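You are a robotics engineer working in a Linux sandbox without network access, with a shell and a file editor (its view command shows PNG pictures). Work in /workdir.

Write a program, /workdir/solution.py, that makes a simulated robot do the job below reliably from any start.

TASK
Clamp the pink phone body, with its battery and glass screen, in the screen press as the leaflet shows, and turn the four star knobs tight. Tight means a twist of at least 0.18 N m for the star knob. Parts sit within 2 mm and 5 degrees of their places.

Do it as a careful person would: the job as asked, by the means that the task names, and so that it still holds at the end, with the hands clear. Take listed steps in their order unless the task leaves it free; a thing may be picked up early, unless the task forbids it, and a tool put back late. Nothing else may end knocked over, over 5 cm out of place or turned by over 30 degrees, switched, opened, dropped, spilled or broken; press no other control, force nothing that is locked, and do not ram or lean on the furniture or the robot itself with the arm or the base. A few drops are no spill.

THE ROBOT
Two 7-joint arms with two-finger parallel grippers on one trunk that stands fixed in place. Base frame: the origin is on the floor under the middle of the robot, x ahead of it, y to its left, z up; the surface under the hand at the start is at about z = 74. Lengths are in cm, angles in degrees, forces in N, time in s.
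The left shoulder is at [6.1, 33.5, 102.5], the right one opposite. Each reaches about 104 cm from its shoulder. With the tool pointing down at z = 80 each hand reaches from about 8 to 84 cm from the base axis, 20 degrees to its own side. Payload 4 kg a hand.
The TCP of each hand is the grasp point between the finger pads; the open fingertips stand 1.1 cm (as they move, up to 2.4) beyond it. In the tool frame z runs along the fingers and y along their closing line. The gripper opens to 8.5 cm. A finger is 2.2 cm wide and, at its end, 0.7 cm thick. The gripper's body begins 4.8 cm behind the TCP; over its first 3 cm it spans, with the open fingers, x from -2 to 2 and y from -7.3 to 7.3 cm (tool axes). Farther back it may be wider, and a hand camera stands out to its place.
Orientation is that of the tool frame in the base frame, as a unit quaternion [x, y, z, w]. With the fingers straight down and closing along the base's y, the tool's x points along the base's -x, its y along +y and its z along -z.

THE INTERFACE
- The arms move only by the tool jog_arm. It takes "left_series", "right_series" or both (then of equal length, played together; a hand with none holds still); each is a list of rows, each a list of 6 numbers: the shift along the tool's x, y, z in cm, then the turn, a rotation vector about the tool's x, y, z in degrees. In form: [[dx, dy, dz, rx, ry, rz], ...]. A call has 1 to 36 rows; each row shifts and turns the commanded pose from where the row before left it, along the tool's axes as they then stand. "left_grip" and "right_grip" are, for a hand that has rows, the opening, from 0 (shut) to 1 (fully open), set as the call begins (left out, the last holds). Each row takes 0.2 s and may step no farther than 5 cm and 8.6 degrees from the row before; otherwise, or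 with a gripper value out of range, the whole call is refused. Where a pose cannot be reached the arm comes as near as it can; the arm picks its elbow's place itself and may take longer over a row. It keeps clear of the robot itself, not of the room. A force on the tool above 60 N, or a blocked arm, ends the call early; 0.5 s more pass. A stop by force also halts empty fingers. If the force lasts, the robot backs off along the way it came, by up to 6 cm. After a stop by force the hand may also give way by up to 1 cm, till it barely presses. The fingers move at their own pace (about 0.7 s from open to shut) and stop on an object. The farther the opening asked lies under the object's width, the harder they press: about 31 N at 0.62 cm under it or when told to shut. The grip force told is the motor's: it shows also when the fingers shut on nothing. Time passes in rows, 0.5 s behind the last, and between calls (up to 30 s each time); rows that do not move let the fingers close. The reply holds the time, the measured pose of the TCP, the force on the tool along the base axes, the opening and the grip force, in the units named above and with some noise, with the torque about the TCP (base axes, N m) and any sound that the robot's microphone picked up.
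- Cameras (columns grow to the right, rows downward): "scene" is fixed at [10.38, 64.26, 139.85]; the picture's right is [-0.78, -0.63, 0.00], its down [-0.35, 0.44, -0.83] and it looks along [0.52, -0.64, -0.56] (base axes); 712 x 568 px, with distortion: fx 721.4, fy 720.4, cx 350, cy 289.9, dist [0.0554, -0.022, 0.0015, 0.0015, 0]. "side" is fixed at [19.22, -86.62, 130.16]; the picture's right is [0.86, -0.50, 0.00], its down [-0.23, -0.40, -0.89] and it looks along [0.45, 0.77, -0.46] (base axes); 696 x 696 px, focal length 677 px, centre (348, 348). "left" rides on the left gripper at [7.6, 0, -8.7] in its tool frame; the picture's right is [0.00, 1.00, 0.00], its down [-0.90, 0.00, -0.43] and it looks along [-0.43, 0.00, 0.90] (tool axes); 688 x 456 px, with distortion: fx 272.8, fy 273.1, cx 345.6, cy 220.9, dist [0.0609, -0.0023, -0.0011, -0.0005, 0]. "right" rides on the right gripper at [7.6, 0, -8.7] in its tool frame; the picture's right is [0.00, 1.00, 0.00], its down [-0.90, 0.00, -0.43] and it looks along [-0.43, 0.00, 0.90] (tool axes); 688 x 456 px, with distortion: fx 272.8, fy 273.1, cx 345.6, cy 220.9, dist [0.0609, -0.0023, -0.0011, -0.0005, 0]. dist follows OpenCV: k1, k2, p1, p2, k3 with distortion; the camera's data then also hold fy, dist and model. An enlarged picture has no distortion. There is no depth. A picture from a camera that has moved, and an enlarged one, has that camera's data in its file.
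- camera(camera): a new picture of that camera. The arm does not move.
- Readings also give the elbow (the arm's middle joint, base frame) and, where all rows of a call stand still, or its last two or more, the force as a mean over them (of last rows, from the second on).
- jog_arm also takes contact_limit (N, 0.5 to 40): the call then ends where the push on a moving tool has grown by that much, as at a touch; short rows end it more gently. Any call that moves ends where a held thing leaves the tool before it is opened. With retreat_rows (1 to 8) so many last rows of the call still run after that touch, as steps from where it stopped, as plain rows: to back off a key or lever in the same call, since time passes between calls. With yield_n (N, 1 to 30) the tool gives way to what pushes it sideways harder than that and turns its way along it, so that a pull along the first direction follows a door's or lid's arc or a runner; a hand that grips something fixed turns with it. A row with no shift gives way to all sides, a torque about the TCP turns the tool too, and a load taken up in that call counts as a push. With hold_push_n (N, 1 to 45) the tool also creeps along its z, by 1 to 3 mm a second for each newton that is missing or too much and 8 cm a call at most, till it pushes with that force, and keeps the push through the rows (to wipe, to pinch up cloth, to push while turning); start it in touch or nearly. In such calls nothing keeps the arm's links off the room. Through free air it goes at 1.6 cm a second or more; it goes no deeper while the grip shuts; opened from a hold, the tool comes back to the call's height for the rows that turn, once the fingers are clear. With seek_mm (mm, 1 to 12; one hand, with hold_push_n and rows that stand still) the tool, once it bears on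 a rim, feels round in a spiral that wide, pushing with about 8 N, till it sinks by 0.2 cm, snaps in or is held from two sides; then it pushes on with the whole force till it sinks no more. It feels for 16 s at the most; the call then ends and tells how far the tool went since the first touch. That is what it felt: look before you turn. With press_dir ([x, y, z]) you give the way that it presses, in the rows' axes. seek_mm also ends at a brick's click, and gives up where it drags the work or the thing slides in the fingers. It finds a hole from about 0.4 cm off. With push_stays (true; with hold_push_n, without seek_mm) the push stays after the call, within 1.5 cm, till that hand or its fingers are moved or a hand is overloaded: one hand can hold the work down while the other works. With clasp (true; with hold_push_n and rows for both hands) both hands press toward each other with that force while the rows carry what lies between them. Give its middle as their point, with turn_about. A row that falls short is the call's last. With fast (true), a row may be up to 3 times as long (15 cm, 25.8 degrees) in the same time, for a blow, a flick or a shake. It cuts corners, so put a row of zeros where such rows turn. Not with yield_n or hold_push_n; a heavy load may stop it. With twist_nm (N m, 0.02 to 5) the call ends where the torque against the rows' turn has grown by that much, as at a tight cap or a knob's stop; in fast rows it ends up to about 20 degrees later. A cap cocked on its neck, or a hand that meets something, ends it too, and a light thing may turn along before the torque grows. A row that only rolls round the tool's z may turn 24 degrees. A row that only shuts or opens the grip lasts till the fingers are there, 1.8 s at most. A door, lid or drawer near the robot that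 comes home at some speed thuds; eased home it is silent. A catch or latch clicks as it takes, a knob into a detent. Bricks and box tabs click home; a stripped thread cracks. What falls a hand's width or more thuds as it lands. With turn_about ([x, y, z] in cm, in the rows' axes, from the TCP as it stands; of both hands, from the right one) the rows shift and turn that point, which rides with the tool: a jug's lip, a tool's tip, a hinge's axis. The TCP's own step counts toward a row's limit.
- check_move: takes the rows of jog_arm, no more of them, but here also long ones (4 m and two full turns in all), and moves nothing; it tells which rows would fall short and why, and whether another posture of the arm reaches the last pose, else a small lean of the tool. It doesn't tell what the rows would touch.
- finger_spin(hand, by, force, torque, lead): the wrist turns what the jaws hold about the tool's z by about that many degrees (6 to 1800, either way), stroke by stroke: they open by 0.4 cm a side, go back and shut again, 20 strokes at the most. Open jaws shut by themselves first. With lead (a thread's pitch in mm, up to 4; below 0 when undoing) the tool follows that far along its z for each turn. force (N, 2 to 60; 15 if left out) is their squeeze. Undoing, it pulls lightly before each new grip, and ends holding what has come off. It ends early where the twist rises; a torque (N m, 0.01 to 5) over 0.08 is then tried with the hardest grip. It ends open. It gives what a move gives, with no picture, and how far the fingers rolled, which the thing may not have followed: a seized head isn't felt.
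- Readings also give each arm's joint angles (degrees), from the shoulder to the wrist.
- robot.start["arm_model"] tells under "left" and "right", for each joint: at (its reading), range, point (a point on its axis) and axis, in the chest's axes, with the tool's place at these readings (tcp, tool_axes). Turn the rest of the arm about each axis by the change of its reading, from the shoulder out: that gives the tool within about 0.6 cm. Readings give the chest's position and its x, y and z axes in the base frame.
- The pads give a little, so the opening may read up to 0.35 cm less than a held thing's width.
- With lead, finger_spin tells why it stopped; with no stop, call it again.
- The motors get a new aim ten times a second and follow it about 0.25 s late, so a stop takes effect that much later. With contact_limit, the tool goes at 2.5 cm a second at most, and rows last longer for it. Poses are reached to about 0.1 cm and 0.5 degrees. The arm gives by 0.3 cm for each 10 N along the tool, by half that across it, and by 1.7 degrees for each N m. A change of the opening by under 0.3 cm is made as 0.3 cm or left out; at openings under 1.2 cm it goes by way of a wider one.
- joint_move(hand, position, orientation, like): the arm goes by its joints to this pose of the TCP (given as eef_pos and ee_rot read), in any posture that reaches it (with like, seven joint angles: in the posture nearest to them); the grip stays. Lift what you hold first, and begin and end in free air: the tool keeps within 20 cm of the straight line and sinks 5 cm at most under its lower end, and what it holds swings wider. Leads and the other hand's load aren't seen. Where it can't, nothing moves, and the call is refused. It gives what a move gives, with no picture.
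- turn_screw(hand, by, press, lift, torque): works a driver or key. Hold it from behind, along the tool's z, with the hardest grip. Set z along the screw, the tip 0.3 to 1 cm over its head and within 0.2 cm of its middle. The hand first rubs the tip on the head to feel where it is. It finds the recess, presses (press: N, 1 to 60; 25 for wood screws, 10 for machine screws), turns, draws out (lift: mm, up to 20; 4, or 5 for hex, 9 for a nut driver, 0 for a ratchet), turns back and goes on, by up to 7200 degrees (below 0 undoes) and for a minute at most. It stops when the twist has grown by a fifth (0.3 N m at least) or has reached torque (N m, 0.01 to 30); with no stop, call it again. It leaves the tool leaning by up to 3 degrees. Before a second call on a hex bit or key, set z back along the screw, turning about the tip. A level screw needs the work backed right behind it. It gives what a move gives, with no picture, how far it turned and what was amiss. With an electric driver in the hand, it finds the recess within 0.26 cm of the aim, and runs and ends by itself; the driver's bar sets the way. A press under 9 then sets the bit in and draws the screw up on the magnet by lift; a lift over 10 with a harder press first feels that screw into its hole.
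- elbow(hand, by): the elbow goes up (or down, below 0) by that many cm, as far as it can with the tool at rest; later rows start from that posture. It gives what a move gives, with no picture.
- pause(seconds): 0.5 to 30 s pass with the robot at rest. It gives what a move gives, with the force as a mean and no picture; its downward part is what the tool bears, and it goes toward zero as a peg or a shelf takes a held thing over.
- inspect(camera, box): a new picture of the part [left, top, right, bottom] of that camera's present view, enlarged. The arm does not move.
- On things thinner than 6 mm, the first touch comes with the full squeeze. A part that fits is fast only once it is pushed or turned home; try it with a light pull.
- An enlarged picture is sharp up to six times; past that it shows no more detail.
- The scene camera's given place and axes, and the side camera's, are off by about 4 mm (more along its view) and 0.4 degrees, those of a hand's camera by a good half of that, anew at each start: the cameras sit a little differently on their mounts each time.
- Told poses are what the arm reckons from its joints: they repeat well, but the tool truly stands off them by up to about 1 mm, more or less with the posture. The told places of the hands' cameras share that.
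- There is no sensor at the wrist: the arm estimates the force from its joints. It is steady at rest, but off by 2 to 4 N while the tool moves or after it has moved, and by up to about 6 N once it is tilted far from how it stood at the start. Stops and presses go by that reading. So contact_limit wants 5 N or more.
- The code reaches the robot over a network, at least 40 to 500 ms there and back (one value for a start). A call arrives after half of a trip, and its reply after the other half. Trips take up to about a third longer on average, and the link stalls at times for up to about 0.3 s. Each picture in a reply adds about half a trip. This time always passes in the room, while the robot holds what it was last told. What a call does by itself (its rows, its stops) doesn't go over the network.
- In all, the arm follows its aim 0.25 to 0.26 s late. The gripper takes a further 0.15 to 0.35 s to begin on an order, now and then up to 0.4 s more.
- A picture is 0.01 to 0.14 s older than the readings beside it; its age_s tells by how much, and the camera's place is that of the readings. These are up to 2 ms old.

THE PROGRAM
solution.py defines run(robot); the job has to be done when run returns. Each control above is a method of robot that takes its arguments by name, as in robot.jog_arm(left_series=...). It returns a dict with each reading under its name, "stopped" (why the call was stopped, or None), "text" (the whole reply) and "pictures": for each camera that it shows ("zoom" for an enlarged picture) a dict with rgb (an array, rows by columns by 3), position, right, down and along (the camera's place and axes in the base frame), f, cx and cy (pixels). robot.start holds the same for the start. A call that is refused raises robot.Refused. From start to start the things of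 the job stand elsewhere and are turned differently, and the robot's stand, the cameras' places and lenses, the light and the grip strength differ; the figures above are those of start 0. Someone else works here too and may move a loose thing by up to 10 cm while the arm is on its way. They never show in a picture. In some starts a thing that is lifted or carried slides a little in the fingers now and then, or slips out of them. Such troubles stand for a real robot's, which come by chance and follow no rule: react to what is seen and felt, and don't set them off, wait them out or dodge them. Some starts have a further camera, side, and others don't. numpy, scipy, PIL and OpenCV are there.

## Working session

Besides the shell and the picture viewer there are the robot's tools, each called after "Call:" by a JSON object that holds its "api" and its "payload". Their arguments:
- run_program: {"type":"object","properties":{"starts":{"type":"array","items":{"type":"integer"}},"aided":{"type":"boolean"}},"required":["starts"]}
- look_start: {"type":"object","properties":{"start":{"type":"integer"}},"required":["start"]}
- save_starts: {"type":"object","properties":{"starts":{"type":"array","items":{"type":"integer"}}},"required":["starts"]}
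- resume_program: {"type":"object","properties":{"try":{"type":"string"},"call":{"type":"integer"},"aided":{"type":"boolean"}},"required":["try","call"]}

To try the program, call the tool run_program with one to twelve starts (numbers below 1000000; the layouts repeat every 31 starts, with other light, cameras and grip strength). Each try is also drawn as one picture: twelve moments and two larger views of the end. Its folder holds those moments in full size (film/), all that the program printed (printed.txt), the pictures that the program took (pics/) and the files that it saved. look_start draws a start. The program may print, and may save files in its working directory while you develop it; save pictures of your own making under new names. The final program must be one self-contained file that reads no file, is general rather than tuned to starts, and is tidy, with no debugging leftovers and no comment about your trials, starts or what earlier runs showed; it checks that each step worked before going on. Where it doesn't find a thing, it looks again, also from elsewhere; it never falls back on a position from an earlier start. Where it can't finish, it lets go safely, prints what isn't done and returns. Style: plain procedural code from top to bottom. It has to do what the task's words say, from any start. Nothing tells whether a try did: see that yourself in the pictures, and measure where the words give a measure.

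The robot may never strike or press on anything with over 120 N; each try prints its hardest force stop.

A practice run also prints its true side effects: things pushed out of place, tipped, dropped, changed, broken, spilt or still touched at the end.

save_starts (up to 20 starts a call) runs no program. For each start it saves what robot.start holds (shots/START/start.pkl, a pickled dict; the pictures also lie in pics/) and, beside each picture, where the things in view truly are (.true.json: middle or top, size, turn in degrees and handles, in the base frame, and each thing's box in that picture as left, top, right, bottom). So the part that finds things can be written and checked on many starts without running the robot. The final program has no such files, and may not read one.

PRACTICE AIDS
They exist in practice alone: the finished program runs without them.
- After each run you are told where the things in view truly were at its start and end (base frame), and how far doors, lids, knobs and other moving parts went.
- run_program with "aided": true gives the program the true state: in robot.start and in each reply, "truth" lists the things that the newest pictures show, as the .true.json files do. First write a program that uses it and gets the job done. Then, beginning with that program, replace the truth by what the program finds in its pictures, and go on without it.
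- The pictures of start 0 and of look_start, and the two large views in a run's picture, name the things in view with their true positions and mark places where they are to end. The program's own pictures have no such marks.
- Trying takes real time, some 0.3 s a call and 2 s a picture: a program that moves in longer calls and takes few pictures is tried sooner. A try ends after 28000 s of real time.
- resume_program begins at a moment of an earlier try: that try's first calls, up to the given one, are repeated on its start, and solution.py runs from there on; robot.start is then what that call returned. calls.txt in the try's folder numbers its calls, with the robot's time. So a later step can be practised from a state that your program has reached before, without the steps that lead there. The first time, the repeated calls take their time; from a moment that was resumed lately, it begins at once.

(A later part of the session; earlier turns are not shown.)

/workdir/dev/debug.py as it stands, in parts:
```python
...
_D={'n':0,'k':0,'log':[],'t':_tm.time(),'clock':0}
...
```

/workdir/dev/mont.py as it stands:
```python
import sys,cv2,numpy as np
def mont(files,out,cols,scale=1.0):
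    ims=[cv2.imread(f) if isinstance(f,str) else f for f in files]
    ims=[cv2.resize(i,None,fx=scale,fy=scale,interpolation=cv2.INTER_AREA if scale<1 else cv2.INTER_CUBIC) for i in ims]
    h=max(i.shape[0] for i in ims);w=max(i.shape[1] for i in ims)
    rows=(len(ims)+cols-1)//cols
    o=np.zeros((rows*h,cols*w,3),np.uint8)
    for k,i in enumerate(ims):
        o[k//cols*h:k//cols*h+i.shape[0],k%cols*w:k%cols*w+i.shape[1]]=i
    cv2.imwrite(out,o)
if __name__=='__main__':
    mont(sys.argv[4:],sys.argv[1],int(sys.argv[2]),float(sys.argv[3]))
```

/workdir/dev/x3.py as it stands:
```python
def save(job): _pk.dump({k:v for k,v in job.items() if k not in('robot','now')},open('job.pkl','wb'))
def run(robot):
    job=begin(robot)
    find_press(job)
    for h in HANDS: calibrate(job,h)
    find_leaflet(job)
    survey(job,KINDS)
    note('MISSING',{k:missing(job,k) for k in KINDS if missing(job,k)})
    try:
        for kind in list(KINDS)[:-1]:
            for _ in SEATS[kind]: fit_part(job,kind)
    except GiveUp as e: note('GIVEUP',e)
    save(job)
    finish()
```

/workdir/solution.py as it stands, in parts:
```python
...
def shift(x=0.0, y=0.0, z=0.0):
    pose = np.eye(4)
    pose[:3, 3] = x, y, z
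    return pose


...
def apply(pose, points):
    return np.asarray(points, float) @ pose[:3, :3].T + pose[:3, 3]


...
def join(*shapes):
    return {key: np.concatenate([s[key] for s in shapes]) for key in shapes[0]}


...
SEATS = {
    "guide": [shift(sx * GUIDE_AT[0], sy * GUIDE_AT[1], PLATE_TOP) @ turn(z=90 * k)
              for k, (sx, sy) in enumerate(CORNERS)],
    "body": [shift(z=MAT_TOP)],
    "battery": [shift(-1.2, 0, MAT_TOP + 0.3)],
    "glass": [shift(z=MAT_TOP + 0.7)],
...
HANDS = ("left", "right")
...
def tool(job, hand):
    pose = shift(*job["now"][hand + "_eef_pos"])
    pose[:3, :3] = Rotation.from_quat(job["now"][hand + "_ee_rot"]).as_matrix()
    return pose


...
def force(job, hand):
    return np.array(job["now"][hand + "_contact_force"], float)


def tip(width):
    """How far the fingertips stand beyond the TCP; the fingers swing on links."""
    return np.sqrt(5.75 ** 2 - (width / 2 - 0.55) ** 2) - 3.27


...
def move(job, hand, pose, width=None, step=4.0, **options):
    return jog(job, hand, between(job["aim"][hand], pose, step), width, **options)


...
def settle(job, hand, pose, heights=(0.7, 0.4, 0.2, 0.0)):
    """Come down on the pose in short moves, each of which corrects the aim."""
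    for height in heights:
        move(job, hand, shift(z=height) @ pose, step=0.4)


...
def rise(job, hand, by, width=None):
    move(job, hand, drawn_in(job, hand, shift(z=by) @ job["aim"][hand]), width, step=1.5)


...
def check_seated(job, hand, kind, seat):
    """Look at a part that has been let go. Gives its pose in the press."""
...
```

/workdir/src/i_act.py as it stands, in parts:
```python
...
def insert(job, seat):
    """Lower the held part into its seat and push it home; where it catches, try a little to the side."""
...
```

```bash
cd /workdir && cat > dev/st1.py <<'EOF'
import re,sys,glob,numpy as np
np.set_printoptions(precision=2,suppress=True,linewidth=200)
def vec(l,k=1): return np.array(re.findall(r'\[([^\]]*)\]',l)[k].split(),float)
for f in sorted(sum((glob.glob(f'runs/{r}*/log.txt') for r in sys.argv[2:]),[])):
    cur=None
    for l in open(f):
        w=l.split()[2:]
        if w[0]=='PLAN': cur=dict(kind=w[1],lean=w[4],held=np.zeros(6),retry=0,pushed=None,first=True)
        elif cur is None: continue
        elif w[0]=='held' and cur['first']: cur['held']+=vec(l)
        elif w[0]=='press' and cur['first']: cur['press']=vec(l);cur['first']=False
        elif w[0]=='RETRY': cur['retry']+=1
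        elif w[0]=='pushed': cur['pushed']=vec(l)[:3];cur['F']=vec(l,2)
        elif w[0]=='PLACED' and cur['kind']==sys.argv[1]: print(f[5:-8],cur['lean'],'held',cur['held'][:3],'press',cur['press'][:3],'pushed',cur['pushed'],cur.get('F'),'retry',cur['retry'])
EOF
python dev/st1.py guide 009 011; python dev/st1.py body 009 011;  sed -n '/PLAN foam/,/\[330 /p' runs/011_start0/log.txt | cut -c1-110 | sed 's/  */ /g' | head -24;  sed -n '/PLAN foam/,/\[390 /p' runs/011_start10/log.txt | cut -c1-110 | sed 's/  */ /g' | head -16
```

```text
009_start0 0 held [-0.07 -0.02 -0.08] press [0.02 0.   0.01] pushed [-0.03 -0.02 -0.05] [-3.1  0.3  6.4] retry 0
009_start0 0 held [-0.01  0.   -0.02] press [-0.01  0.02  0.03] pushed [ 0.03  0.04 -0.04] [-1.8 -1.8  6.9] retry 0
009_start0 20 held [ 0.03 -0.03 -0.04] press [-0.04 -0.01  0.02] pushed [-0.03 -0.   -0.1 ] [-1.1 -1.3 11.2] retry 0
009_start0 -20 held [-0.11  0.02 -0.01] press [ 0.01 -0.   -0.02] pushed [-0.07  0.03 -0.02] [-1.3 -2.2  9.9] retry 0
009_start10 0 held [ 0.1   0.01 -0.08] press [-0.01  0.03  0.06] pushed [ 0.07  0.03 -0.15] [-2.8 -0.7  3.6] retry 0
009_start10 20 held [ 0.05 -0.03 -0.13] press [-0.06  0.    0.01] pushed [ 0.05  0.02 -0.11] [-2.9 -3.9  3.6] retry 1
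009_start10 0 held [-0.04  0.17 -0.19] press [ 0.02  0.03 -0.05] pushed [0.04 0.03 0.01] [-3.6 -0.5  6.2] retry 0
009_start10 10 held [-0.04 -0.05 -0.05] press [ 0.02  0.02 -0.01] pushed [ 0.04 -0.01  0.03] [-1.7 -1.4  4.6] retry 0
009_start2 0 held [-0.07  0.02 -0.04] press [ 0.04 -0.    0.  ] pushed [-0.08  0.04 -0.07] [-4.7  0.4  5.9] retry 0
009_start2 0 held [ 0.08 -0.04 -0.05] press [ 0.   -0.    0.01] pushed [ 0.07 -0.   -0.1 ] [-5.7 -1.6  8. ] retry 1
009_start2 0 held [-0.05  0.08 -0.02] press [0.   0.01 0.  ] pushed [0.05 0.08 0.  ] [-5.4  0.6  7.7] retry 0
009_start2 0 held [-0.02 -0.11 -0.07] press [-0.02  0.    0.03] pushed [ 0.04 -0.04 -0.06] [-2.4  1.2  4.7] retry 0
011_start0 0 held [-0.04 -0.05 -0.02] press [ 0.   -0.02  0.02] pushed [ 0.01  0.02 -0.03] [ 0.  -0.5  9.3] retry 0
011_start0 0 held [-0.02  0.04  0.03] press [ 0.01 -0.   -0.01] pushed [ 0.08  0.03 -0.04] [-3.8  1.1  8.5] retry 2
011_start0 20 held [ 0.02 -0.03 -0.03] press [-0.01  0.   -0.02] pushed [-0.02  0.01 -0.06] [-2.1 -2.5  8.7] retry 0
011_start0 -20 held [-0.07 -0.03 -0.01] press [-0.04 -0.03 -0.02] pushed [-0.06  0.07  0.  ] [ 0.3 -3.5  9.4] retry 0
011_start10 0 held [ 0.1  -0.04 -0.06] press [0.01 0.06 0.08] pushed [-0.01  0.02 -0.13] [-5.6 -1.2  7.6] retry 5
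011_start10 20 held [ 0.05 -0.02 -0.02] press [-0.04  0.03  0.03] pushed [ 0.07  0.04 -0.07] [-2.8  0.1  4.7] retry 1
011_start10 0 held [-0.01  0.05 -0.02] press [ 0.03  0.04 -0.05] pushed [0.05 0.09 0.05] [-6.4 -4.4  7.8] retry 0
011_start10 10 held [-0.02 -0.05 -0.02] press [-0.   -0.01 -0.04] pushed [ 0.   -0.03  0.03] [-2.4  0.8  9.7] retry 0
011_start2 0 held [-0.06  0.04  0.  ] press [-0.   -0.06  0.02] pushed [-0.01 -0.04 -0.05] [-2.5  1.4  7.8] retry 0
011_start2 0 held [ 0.04 -0.11 -0.02] press [-0.02 -0.03  0.02] pushed [-0.    0.03 -0.07] [-1.8 -0.5  8.6] retry 0
011_start2 0 held [-0.04  0.04 -0.01] press [ 0.02 -0.02 -0.  ] pushed [0.   0.06 0.  ] [-3.4  1.9  8.3] retry 0
011_start2 0 held [-0.03 -0.04 -0.04] press [ 0.02 -0.    0.05] pushed [ 0.04 -0.04 -0.07] [-2.4  1.5  6.6] retry 0
011_start5 0 held [ 0.09 -0.01 -0.1 ] press [0.01 0.03 0.03] pushed [ 0.04  0.03 -0.13] [-2.6 -1.2  7.7] retry 0
011_start5 0 held [-0.03 -0.08 -0.06] press [ 0.   -0.01  0.03] pushed [ 0.02  0.01 -0.09] [-2.6  1.1  5.3] retry 0
011_start5 0 held [-0.04 -0.04 -0.03] press [-0.01  0.02  0.04] pushed [ 0.05 -0.01 -0.09] [-5.2  1.   5.5] retry 0
011_start5 0 held [-0.07  0.07 -0.02] press [ 0.03  0.   -0.02] pushed [ 0.04  0.04 -0.  ] [-2.8 -1.1  8.9] retry 0
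009_start0 0 held [ 0.01 -0.07 -0.46] press [-0.01 -0.02 -0.01] pushed [0.08 0.   0.1 ] [-0.7  1.  -0.3] retry 0
009_start10 0 held [-0.01 -0.01 -0.01] press [-0.   -0.   -0.02] pushed [-0.04  0.05  0.12] [-2.8 -0.5  5.3] retry 0
009_start2 0 held [-0.01  0.    0.  ] press [-0.03 -0.03  0.  ] pushed [0.03 0.08 0.09] [ 1.1 -0.9 -1. ] retry 0
011_start0 0 held [ 0.06 -0.07  0.01] press [-0.01 -0.04  0.01] pushed [0.06 0.03 0.05] [0.  0.9 2.3] retry 0
011_start10 0 held [0.02 0.02 0.01] press [ 0.01 -0.    0.02] pushed [-0.01  0.01  0.06] [-1.8  0.1  2.5] retry 0
011_start2 0 held [ 0.01 -0.06  0.01] press [-0.01 -0.04  0.02] pushed [0.05 0.08 0.05] [-1.4  1.2  3.3] retry 0
011_start5 -5 held [ 0.03 -0.05  0.  ] press [-0.03  0.   -0.04] pushed [-0.03  0.09  0.06] [-3.3 -0.6  3.8] retry 0
[288 389s] PLAN foam left 0 0 7.1 [64.3 19.53 74.89] False
[290 394s] sight foam [64.25 19.52 74.89] [ 0.04 0.02 -0. 0. 0.01 -0.05] 0.8 0.76 35.97 1.0
[296 402s] gripped 5.24 2.6 [ 0.08 -0.01 0. -0.11 0.12 0.07]
[298 404s] held foam [-0.04 0. 0. -0.07 0.07 -0.09] 0.92 0.9 1.0 5.24
[300 408s] held foam [-0.01 -0.01 -0. -0.01 -0.11 -0.02] 0.86 0.78 0.79 5.24
[301 408s] press [-0. -0.04 0.04 0.02 0.02 0.03] 0.76 0.69 93.65
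[305 412s] hover [ 0.03 -0.04 1.4 0.01 -0.09 0.09] [-1.5 1.2 -2. ]
[306 415s] entered [ 0.06 -0.07 0.76 0.01 -0.09 0.09] 1.2 [-0.6 0.6 -0.4]
[307 415s] held foam [-0.18 -0. 0.07 -0.07 -0.56 0.13] 0.82 0.8 0.82 5.24
[308 417s] pushed 6 [-0.08 0.01 0.24 -0.22 0.17 0.14] [-0.9 -0.4 2.4]
[309 417s] held foam [ 0.02 0.03 0.01 0.19 -0.49 0.19] 0.82 0.79 0.94 5.32
[309 417s] RETRY foam
[312 420s] held foam [ 0.12 -0.02 -0.04 0.22 0.48 -0.33] 0.87 0.81 0.78 5.24
[313 420s] press [-0.03 -0.03 0.05 -0.02 0.16 0.05] 0.74 0.65 94.67
[317 425s] hover [ 0.02 0.02 1.35 0.15 -0.02 0.13] [-0.5 -0.5 -1.5]
[318 427s] entered [-0.01 0.01 0.66 0.15 -0.02 0.13] 1.2 [-0.8 -0.4 -0.2]
[319 427s] held foam [-0.06 -0.04 0.12 0.2 0.57 -0.03] 0.85 0.82 0.72 5.24
[320 429s] pushed 6 [-0.08 -0.06 0.28 -0.29 0.38 0.02] [-1.4 -0.9 3.4]
[321 429s] held foam [ 0.04 0.01 -0.04 -0.1 0.28 -0.26] 0.78 0.75 0.92 5.32
[321 429s] RETRY foam
[324 432s] held foam [ 0.06 0.03 -0.05 0.14 -0.05 0.26] 0.86 0.84 0.74 5.24
[325 432s] press [-0.01 -0.03 0.05 -0.04 0.05 0.07] 0.73 0.64 94.05
[329 437s] hover [-0.04 0.07 1.45 0.2 0.01 -0.07] [-0.5 -0.2 -1.4]
[330 440s] entered [-0.04 0.01 0.72 0.2 0.01 0.01] 1.2 [-0.7 0. -0.3]
[345 532s] PLAN foam left 0 20 7.1 [71.57 13.09 75.01] False
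[347 538s] sight foam [71.56 13.08 75.01] [ 0. 0.01 0. -0. 0. 0.05] 0.91 0.89 34.77 1.0
[353 548s] gripped 5.36 1.7 [ 0.01 0.01 -0.01 -0.02 -0.14 -0.19]
[355 550s] held foam [-0.03 0.03 -0.03 -0.07 0.09 0.04] 0.91 0.9 1.0 5.36
[357 555s] held foam [-0.01 -0.01 -0.02 -0.01 0.04 0.03] 0.91 0.9 1.0 5.36
[358 555s] press [-0.01 -0.03 0.01 0.05 0.03 -0.06] 0.8 0.53 83.39
[362 561s] hover [-0.01 0. 1.39 -0.24 -0.03 -0.01] [-0.8 0.6 0.5]
[363 564s] entered [-0.05 -0.02 0.78 -0.38 -0.04 0.1 ] 1.2 [0.1 0.6 2.4]
[364 564s] held foam [-0. -0.01 -0. 0.01 -0.04 0.14] 0.88 0.73 1.0 5.36
[365 566s] pushed 6 [-0.05 -0.06 0.16 -0.33 -0.16 0.07] [1.2 1. 3.1]
[366 566s] held foam [ 0.05 0. 0.29 0.25 1.76 -0.31] 0.85 0.82 0.91 5.36
[366 566s] RETRY foam
[369 570s] held foam [-0.04 -0. -0.28 -0.08 -1.15 0.12] 0.92 0.91 1.0 5.36
[370 570s] press [ 0.03 -0.04 0.01 0.01 0.06 -0.02] 0.82 0.56 79.36
[374 575s] hover [-0.03 0.02 1.42 -0.01 -0.34 -0.03] [-2.6 -1.3 2.6]
[375 578s] entered [ 0.05 0.01 0.75 0.07 -0.26 -0.05] 1.2 [-1.5 1.1 1.7]
```

```bash
cd /workdir && python dev/mont.py view/a.png 3 0.85 runs/011_start0/dbg_0300_held_foam.jpg runs/011_start0/dbg_0307_held_foam.jpg runs/011_start0/dbg_0309_held_foam.jpg runs/011_start0/dbg_*placed_foam.jpg runs/011_start5/dbg_0219_placed_battery.jpg runs/011_start0/dbg_*placed_battery.jpg; sed -n '/PLAN body/,/PLACED body/p' runs/011_start0/log.txt | cut -c1-150 | sed 's/  */ /g' | head -14;  sed -n '/PLACED foam/,$p' runs/011_start0/log.txt | cut -c1-110 | sed 's/  */ /g'
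```

```text
[190 252s] PLAN body left 180 0 7.2 [42.87 14.2 74.9 ] False
[193 260s] sight body [42.85 14.15 74.94] [-0.04 -0.04 0.04 0. 0.05 -0.02] 0.91 0.84 62.57 0.94
[199 270s] gripped 5.81 30.4 [-0.02 0. -0.03 0.18 0.27 0.17]
[201 271s] held body [ 0.23 0.12 -0.06 -0.56 24.93 1.19] 0.34 0.17 0.64 5.81
[202 272s] <jog_arm> stopped in row 1 (left hand): the held thing left the tool; the commanded pose is now the measured one
[202 272s] SLIPPED body [42.84 14.12 79.55]
[206 278s] sight body [42.79 14.22 74.92] [-0. 0. -0.01 -0.01 -0.01 0.01] 0.85 0.74 61.37 1.0
[206 278s] PLAN body left 180 0 7.2 [42.79 14.22 74.92] False
[208 282s] sight body [42.73 14.21 74.95] [-0.05 0.02 0.03 -0. 0.07 -0.09] 0.9 0.82 62.57 0.94
[214 291s] gripped 5.81 30.0 [ 0.02 0.05 -0.07 -0.16 0.2 0.38]
[216 292s] held body [ 0.06 -0.07 0.01 0.03 -0.03 -0.18] 0.91 0.89 0.88 5.81
[218 297s] held body [0. 0. 0. 0.01 0.07 0.05] 0.83 0.72 0.88 5.81
[219 297s] press [-0.01 -0.04 0.01 -0.11 -0.02 0.08] 0.77 0.71 103.7
[223 302s] hover [-0.01 -0.1 2.35 0.05 -0.04 0.09] [-0.1 0.8 -0.7]
[371 481s] PLACED foam [-0.01 0.06 0.44 -1.19 2.4 0.04] 0.76 0.7 1.0
[371 481s] PLAN plate right 180 0 7.2 [ 57.45 -20.08 73.92] False
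[374 493s] sight plate [ 57.46 -20.2 73.9 ] [-0.13 0. -0.03 0. -0. -0.15] 0.88 0.78 37.05 1.0
[380 502s] gripped 5.81 26.1 [ 0.03 -0.05 -0.01 0.01 -0.16 -0.05]
[382 503s] held plate [-0.03 0.04 -0.04 0.08 -0.03 0.18] 0.87 0.79 1.0 5.81
[384 506s] held plate [-0. -0. -0.01 0.04 0.09 -0.05] 0.85 0.79 1.0 5.81
[385 506s] press [-0.02 0.01 0.05 0.03 -0.14 -0.07] 0.73 0.44 98.0
[389 511s] hover [ 0.03 0.04 0.81 -0.18 -0.08 0. ] [0.6 1.7 1.1]
[390 513s] entered [-0. 0.04 0.12 -0.18 -0.08 0. ] 0.6 [ 0.8 0.4 -0.5]
[391 513s] held plate [-0. -0. -0. -0.02 -0.07 -0.03] 0.84 0.78 1.0 5.81
[392 515s] pushed 6 [-0.01 -0.02 0.03 0.05 -0.08 -0.03] [-0.1 -0.3 4.3]
[393 515s] held plate [-0. 0. 0. 0.01 -0.03 -0.05] 0.84 0.77 1.0 5.81
[396 519s] press [-0.01 -0.01 0.04 0.02 -0.17 -0.09] 0.69 0.53 147.01
[397 519s] PLACED plate [ 0.01 -0.02 0.05 0.32 0.33 -0.14] 0.87 0.8 1.0
[397 519s] PLAN bar right 180 0 3.2 [ 69.14 -26.53 73.92] False
[399 525s] sight bar [ 69.07 -26.54 73.93] [-0.07 -0. 0.02 -0. 0.02 0.09] 0.91 0.81 35.37 1.0
[405 533s] gripped 1.79 24.2 [0.07 0. 0.02 0.34 0.23 0.21]
[407 535s] held bar [ 0.02 0.01 0.02 -0.01 0.19 -0.1 ] 0.84 0.68 1.0 1.79
[409 538s] held bar [ 0.01 -0. 0.01 -0.02 -0.1 -0.02] 0.94 0.79 1.0 1.79
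[410 538s] press [ 0.01 -0. 0.05 0.05 0.03 -0.05] 0.68 0.54 123.16
[414 542s] hover [ 0. 0.01 1.88 -0.21 -0.09 0.15] [-0.3 0.5 1.7]
[415 545s] entered [ 0.02 -0.02 1.19 -0.21 -0.09 0.15] 1.7 [0. 0.9 1.9]
[416 545s] held bar [ 0. -0. 0.01 -0.02 -0.01 -0.01] 0.93 0.81 1.0 1.79
[417 548s] pushed 7 [ 0.07 0. -0. -0.11 -0.22 0.14] [ 0.8 -0.1 4.6]
[418 548s] held bar [-0. -0. 0.02 0.02 -0.06 0. ] 0.88 0.53 1.0 1.79
[421 552s] press [ 0.01 0. 0.04 0.12 0.06 -0.07] 0.67 0.57 132.23
[422 552s] PLACED bar [ 0.03 -0.02 0.1 0.38 -0.93 -0.26] 0.88 0.56 1.0
[422 552s] PLAN bar right 180 20 6.82 [ 85.53 -37.25 73.92] True
[424 557s] sight bar [ 85.47 -37.25 73.92] [-0.01 0.06 0. -0. 0. -0.06] 0.71 0.7 43.84 1.0
[430 566s] gripped 0.95 0.1 [ 0.41 0.11 -0.66 -0.41 0.07 0.04]
[432 570s] PLAN bar right 180 20 6.82 [ 85.47 -37.25 73.92] True
[434 572s] sight bar [ 86.1 -37.71 73.92] [-0.41 -0.67 -0.01 -0. -0. -7.56] 0.23 0.2 33.97 0.9
[437 576s] sight bar [ 85.53 -37.62 73.92] [-0. 0.03 0.01 0. 0. -0.11] 0.91 0.6 33.97 1.0
[437 576s] PLAN bar right 0 -30 4.41 [ 85.53 -37.62 73.92] True
[439 582s] sight bar [ 85.48 -37.62 73.93] [-0.01 0.05 0. -0. -0. 0.09] 0.85 0.61 44.29 1.0
[445 591s] gripped 1.79 26.4 [-0.25 -0.03 -0.22 0.32 -0.4 0.02]
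[447 592s] held bar [ 0.09 -0. 0.03 0.11 0.06 -0.67] 0.72 0.48 1.0 1.79
[449 598s] held bar [ 0.04 -0.02 -0.15 -0.02 -3.29 0.26] 0.87 0.68 1.0 1.79
[453 605s] PLAN bar right 0 0 3.2 [ 60.53 -22.09 73.95] False
[455 608s] sight bar [ 60.5 -22.12 73.93] [ 0.03 0.03 -0.02 -0. -0.02 -0.47] 0.9 0.78 35.37 1.0
[461 616s] gripped 1.79 25.8 [ 0.02 -0.02 -0.03 -0.11 0.34 -0.05]
[463 617s] held bar [-0.02 -0.01 0.02 0.03 -0.28 0.01] 0.9 0.76 1.0 1.79
[465 620s] held bar [-0. 0. 0.01 0.04 0.08 0.01] 0.93 0.78 1.0 1.79
[466 620s] press [ 0.01 0.01 0.03 0.14 -0.06 0.02] 0.65 0.48 94.92
[470 625s] hover [-0.07 0.06 1.84 0.03 0.02 0.07] [-0.5 0.8 1.4]
[471 627s] entered [0. 0.04 1.17 0.03 0.02 0.07] 1.7 [0.7 2.1 1.7]
[472 627s] held bar [-0.01 -0. 0.01 -0. 0.05 0.03] 0.94 0.77 1.0 1.79
[473 630s] pushed 7 [-0.07 0.03 0.12 -0.2 0.3 0.1 ] [1.3 0.6 5.4]
[474 630s] held bar [-0. -0. 0.01 -0.05 0.13 0. ] 0.86 0.6 1.0 1.79
[477 635s] press [ 0.02 0. 0.05 0.08 -0.03 -0.06] 0.69 0.54 108.65
[478 635s] PLACED bar [-0.05 0.04 0.18 -0.31 0.61 0.14] 0.87 0.58 1.0
```

View /workdir/view/a.png

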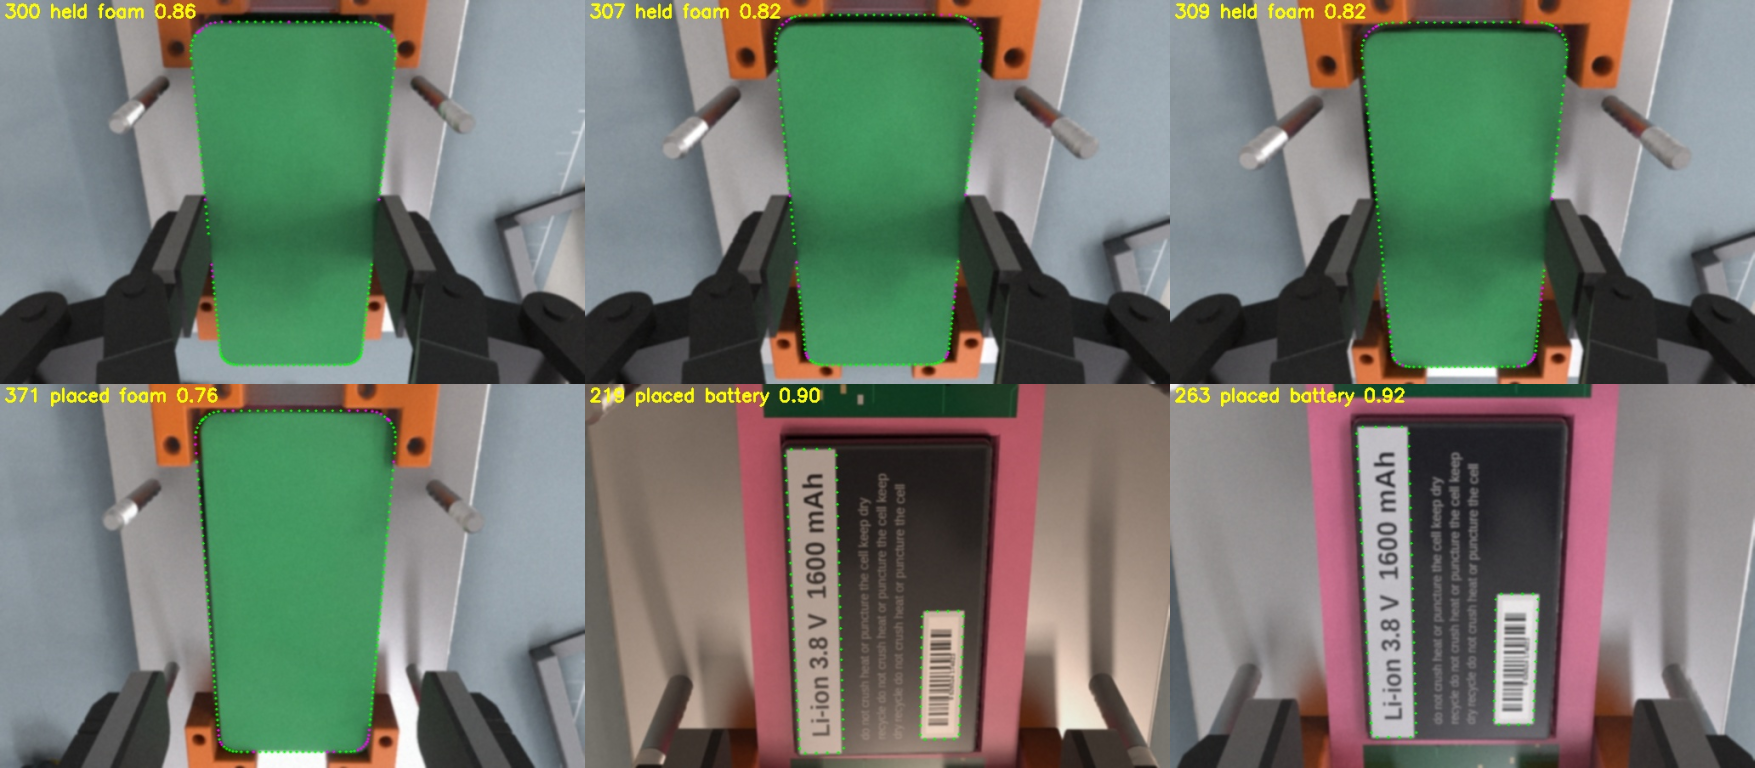

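```bash
cd /workdir && cat > dev/pic.py <<'EOF'
import sys,glob,os,cv2,numpy as np
sys.path.insert(0,'/workdir/dev')
from mont import mont
def picfile(run,n):
    calls=[int(l.split()[0]) for l in open(f'/workdir/runs/{run}/calls.txt') if l.split()[-1] in('camera','inspect')]
    fs=sorted((f for f in glob.glob(f'/workdir/runs/{run}/pics/*.png') if '/000_' not in f),key=lambda f:int(os.path.basename(f).split('_')[0]))
    return fs[calls.index(n)]
if __name__=='__main__':
    mont([cv2.imread(picfile(a.split(':')[0],int(a.split(':')[1]))) for a in sys.argv[3:]],'/workdir/view/a.png',int(sys.argv[1]),float(sys.argv[2]))
EOF
python - <<'EOF'
import sys;sys.path.insert(0,'dev')
from pic import *
ims=[cv2.imread(picfile(r,n)) for r,n in(('011_start2',193),('011_start2',208),('011_start5',219),('011_start2',230))]
ims=[(255*(im[:,170:520]/255.)**.6).astype(np.uint8) for im in ims]
mont(ims,'view/a.png',4,1.4)
EOF
grep -h "PLACED battery" -B4 runs/011_start0/log.txt runs/011_start10/log.txt | cut -c1-120| sed 's/  */ /g'; grep -i -A8 "PICK battery" runs/007_start0/printed.txt | cut -c1-200
```

```text
[254 347s] press [ 0.07 -0.02 0.03 0. -0.01 0.05] 0.85 0.66 34.4
[258 352s] hover [-0.01 0.04 0.64 -0.08 0.15 0.15] [ 0.2 -0.5 -0.8]
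[259 354s] entered [0.02 0.09 0.25 0. 0.07 0.15] 0.4 [-1.6 0.4 3.3]
[262 357s] press [0.06 0. 0.05 0.01 0.01 0.04] 0.74 0.58 59.63
[263 357s] PLACED battery [-0.04 0.06 0.15 -0.12 0.61 0.22] 0.92 0.92 0.64
--
[296 460s] press [-0.03 0.03 -0. 0. 0. -0.11] 0.83 0.54 36.64
[300 466s] hover [ 0. 0.02 0.58 -0.08 0.05 -0.2 ] [-0.4 1.2 -1. ]
[301 468s] entered [-0.03 0.05 0.28 0.09 0.05 -0.2 ] 0.4 [1.4 1.8 2.1]
[304 472s] press [-0.04 0.07 0.06 0.01 0.06 -0.03] 0.76 0.51 59.47
[305 472s] PLACED battery [-0.05 0.03 0.11 -0.01 0.49 0.09] 0.9 0.9 0.56
[107 158s] PICK battery left 180 0
[109 163s] seen [-0.024 -0.044 -0.198 -0.     0.042 -0.532] 0.917
[116 172s] gripped 3.99 29.9 [-1.   0.1 -1.2] [-0.036  0.038  0.007 -0.063 -0.248  0.455] [ 0.031  0.036 -0.003 -0.063 -0.248  0.343]
[118 173s] held [-0.013 -0.048  0.014  0.073  0.134 -0.215] 0.934 41.721 3.99
[121 179s] held [ 0.14  -0.001  0.009 -1.442  2.277  0.169] 0.83 41.235 3.99
[122 179s] press [ 0.008 -0.061  0.041  0.204 -0.077  0.026] 0.683 141.932
[126 183s] hover [-0.015 -0.003  0.715  0.022 -0.149  0.188] [-2.1  0.3  0.3]
[127 185s]    <jog_arm> stopped in row 7 (left hand): the force on the tool changed by as much as was asked; the commanded pose now lies on the row's line, as far along as the tool got
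[127 185s] down stopped in row 7 (left hand): the force on the tool changed by as much as was asked; the commanded pose now lies on the row's line, as far along as the tool got [ 0.012 -0.017  0.475 -
```

View /workdir/view/a.png

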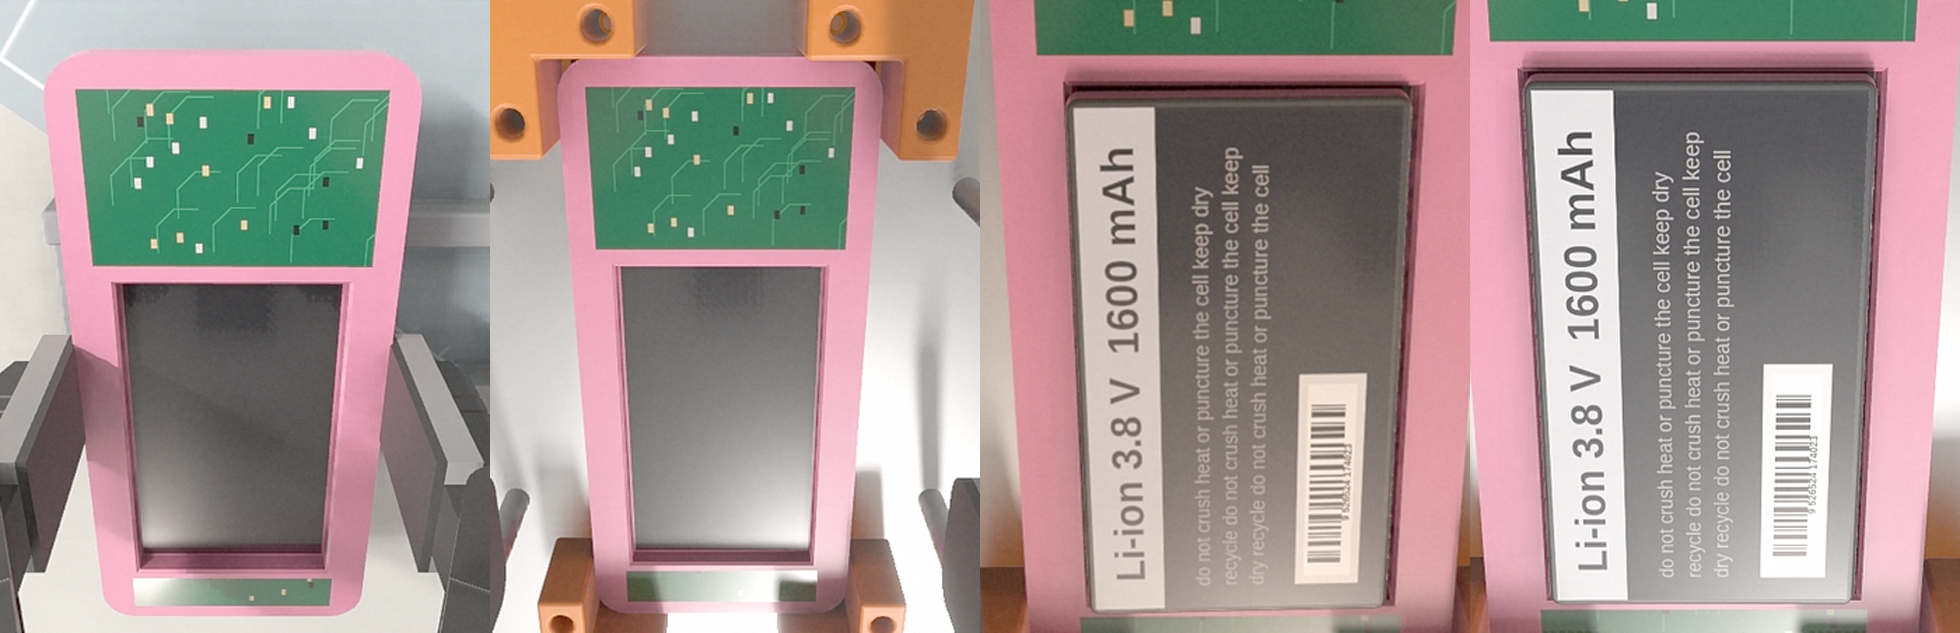

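```bash
cd /workdir && cat > dev/build.py <<'EOF'
import glob,sys,re,base64,zlib
src=''.join(open(f).read() for f in sorted(glob.glob('/workdir/src/[a-z]_*.py')))
if len(sys.argv)>1 and sys.argv[1]=='final':
    src=''.join(l for l in src.splitlines(True) if not re.match(r'\s*(note|show|mark)\(',l))
    src=src.rstrip()+'\n'
else:
    src+=open('/workdir/dev/debug.py').read()
    for f in sys.argv[1:]:
        src+='_JOB=%r\n'%base64.b64encode(zlib.compress(open(f,'rb').read())) if f.endswith('.pkl') else open(f).read()
compile(src,'s','exec')
open('/workdir/solution.py','w').write(src)
EOF
cat >> dev/debug.py <<'EOF'
def mark(job,name=None): _pk.dump({k:v for k,v in job.items() if k not in('robot','now')},open(name or 'job_%04d.pkl'%_D['n'],'wb'))
def resumed(robot):
    import base64,zlib
    job=_pk.loads(zlib.decompress(base64.b64decode(_JOB)));job.update(robot=robot,now=robot.start)
    for h in HANDS: job['aim'][h]=tool(job,h)
    return job
EOF
sed -i 's/def save(job).*//; s/    save(job)/    mark(job,"job.pkl")/' dev/x3.py
cat > dev/x5.py <<'EOF'
def run(robot):
    job=resumed(robot);h='left';job['load']=None
    job['placed']=[p for p in job['placed'] if p[0] in('guide','body','battery')]
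    seat=job['press'][h]@SEATS['battery'][0]
    a=job['aim'][h];w=1.6
    goal=a.copy();goal[:3,3]=apply(seat,(0,0,.4))-tip(w)*a[:3,2]
    move(job,h,shift(z=1.5)@goal,w,step=1);settle(job,h,shift(z=.6)@goal)
    print('f0',force(job,h))
    for z in (.4,.3,.2,.1,0,-.1,-.2,-.3,-.4,-.5,-.6,-.7,-.8,-.9,-1.0,-.6,-.3,-.1,0,.1,.3):
        move(job,h,shift(z=z)@goal,touching=True)
        print(z,round(tool(job,h)[2,3]-goal[2,3],2),force(job,h)[2],[l for l in job['now']['text'].split('\n') if 'sound' in l or 'click' in l])
    rise(job,h,6,5)
    check_seated(job,h,'battery',SEATS['battery'][0])
EOF
python dev/build.py runs/011_start5/job.pkl dev/x5.py
```

```text
(no output)
```

Call:
{"api": "resume_program", "payload": {"try": "011_start5", "call": 217}}

```text
start 5: the program ran to its end; ended at 337 s after 29 calls; force stops 0; side effects: none; picture: runs/012_start5/film.png
truly, at the start (base frame, cm): corner guide middle [41.6, -25.4, 75.2], turned -6.0 degrees; corner guide middle [40.9, 5.9, 75.2], turned 179.0 degrees; corner guide middle [73.5, -18.4, 75.2], turned 69.0 degrees; corner guide middle [49.5, 1.6, 75.2], turned -164.0 degrees; pink phone body middle [42.4, 30.2, 75.3], turned 14.0 degrees; slim battery middle [44.6, 21.5, 75.2], turned 14.0 degrees; glass screen middle [69.5, 40.0, 75.1], turned -2.0 degrees; foam pad middle [69.2, 31.0, 75.3], turned -2.0 degrees; pressure plate middle [64.0, -23.5, 74.5], turned -67.0 degrees; cross bar middle [72.7, 18.7, 74.5], turned -15.0 degrees; cross bar middle [82.8, -19.0, 74.5], turned 155.0 degrees; star knob middle [58.6, -10.0, 75.0], turned 122.0 degrees; star knob middle [43.1, -14.8, 75.0], turned -162.0 degrees; star knob middle [72.9, -2.4, 75.0], turned -99.0 degrees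; star knob middle [46.1, -24.4, 75.0], turned -98.0 degrees; purple cell middle [52.4, -36.5, 77.6], turned -90.0 degrees
truly, at the end (base frame, cm): corner guide middle [63.2, 16.0, 76.6], turned 0.0 degrees; corner guide middle [63.2, 4.0, 76.6], turned -90.0 degrees; corner guide middle [57.9, 16.0, 76.6], turned 90.0 degrees; corner guide middle [57.9, 4.0, 76.6], turned 180.0 degrees; pink phone body middle [60.6, 10.0, 75.9], turned -90.0 degrees; slim battery middle [60.6, 11.2, 76.1], turned -90.0 degrees; glass screen middle [69.5, 40.0, 75.1], turned -2.0 degrees; foam pad middle [69.2, 31.0, 75.3], turned -2.0 degrees; pressure plate middle [64.0, -23.5, 74.5], turned -67.0 degrees; cross bar middle [72.7, 18.7, 74.5], turned -15.0 degrees; cross bar middle [82.8, -19.0, 74.5], turned 155.0 degrees; star knob middle [58.6, -10.0, 75.0], turned 122.0 degrees; star knob middle [43.1, -14.8, 75.0], turned -162.0 degrees; star knob middle [72.9, -2.4, 75.0], turned -99.0 degrees; star knob middle [46.1, -24.4, 75.0], turned -98.0 degrees; press base middle [60.5, 10.0, 76.9], turned -90.0 degrees
f0 [-1.6  0.3 -1.2]
0.4 0.41 -0.3 []
0.3 0.32 -0.2 []
0.2 0.27 1.2 []
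0.1 0.27 2.5 []
0 0.26 4.1 []
-0.1 0.24 5.4 []
-0.2 0.12 5.3 []
-0.3 0.12 7.0 []
-0.4 0.12 8.4 []
-0.5 0.09 9.8 []
-0.6 -0.06 8.7 []
-0.7 -0.06 9.6 []
-0.8 -0.07 11.1 []
-0.9 -0.07 12.5 []
-1.0 -0.07 14.1 []
-0.6 -0.06 8.4 []
-0.3 -0.08 4.0 []
-0.1 -0.07 0.9 []
0 0.01 -0.3 []
0.1 0.05 -0.3 []
0.3 0.25 -0.5 []
```

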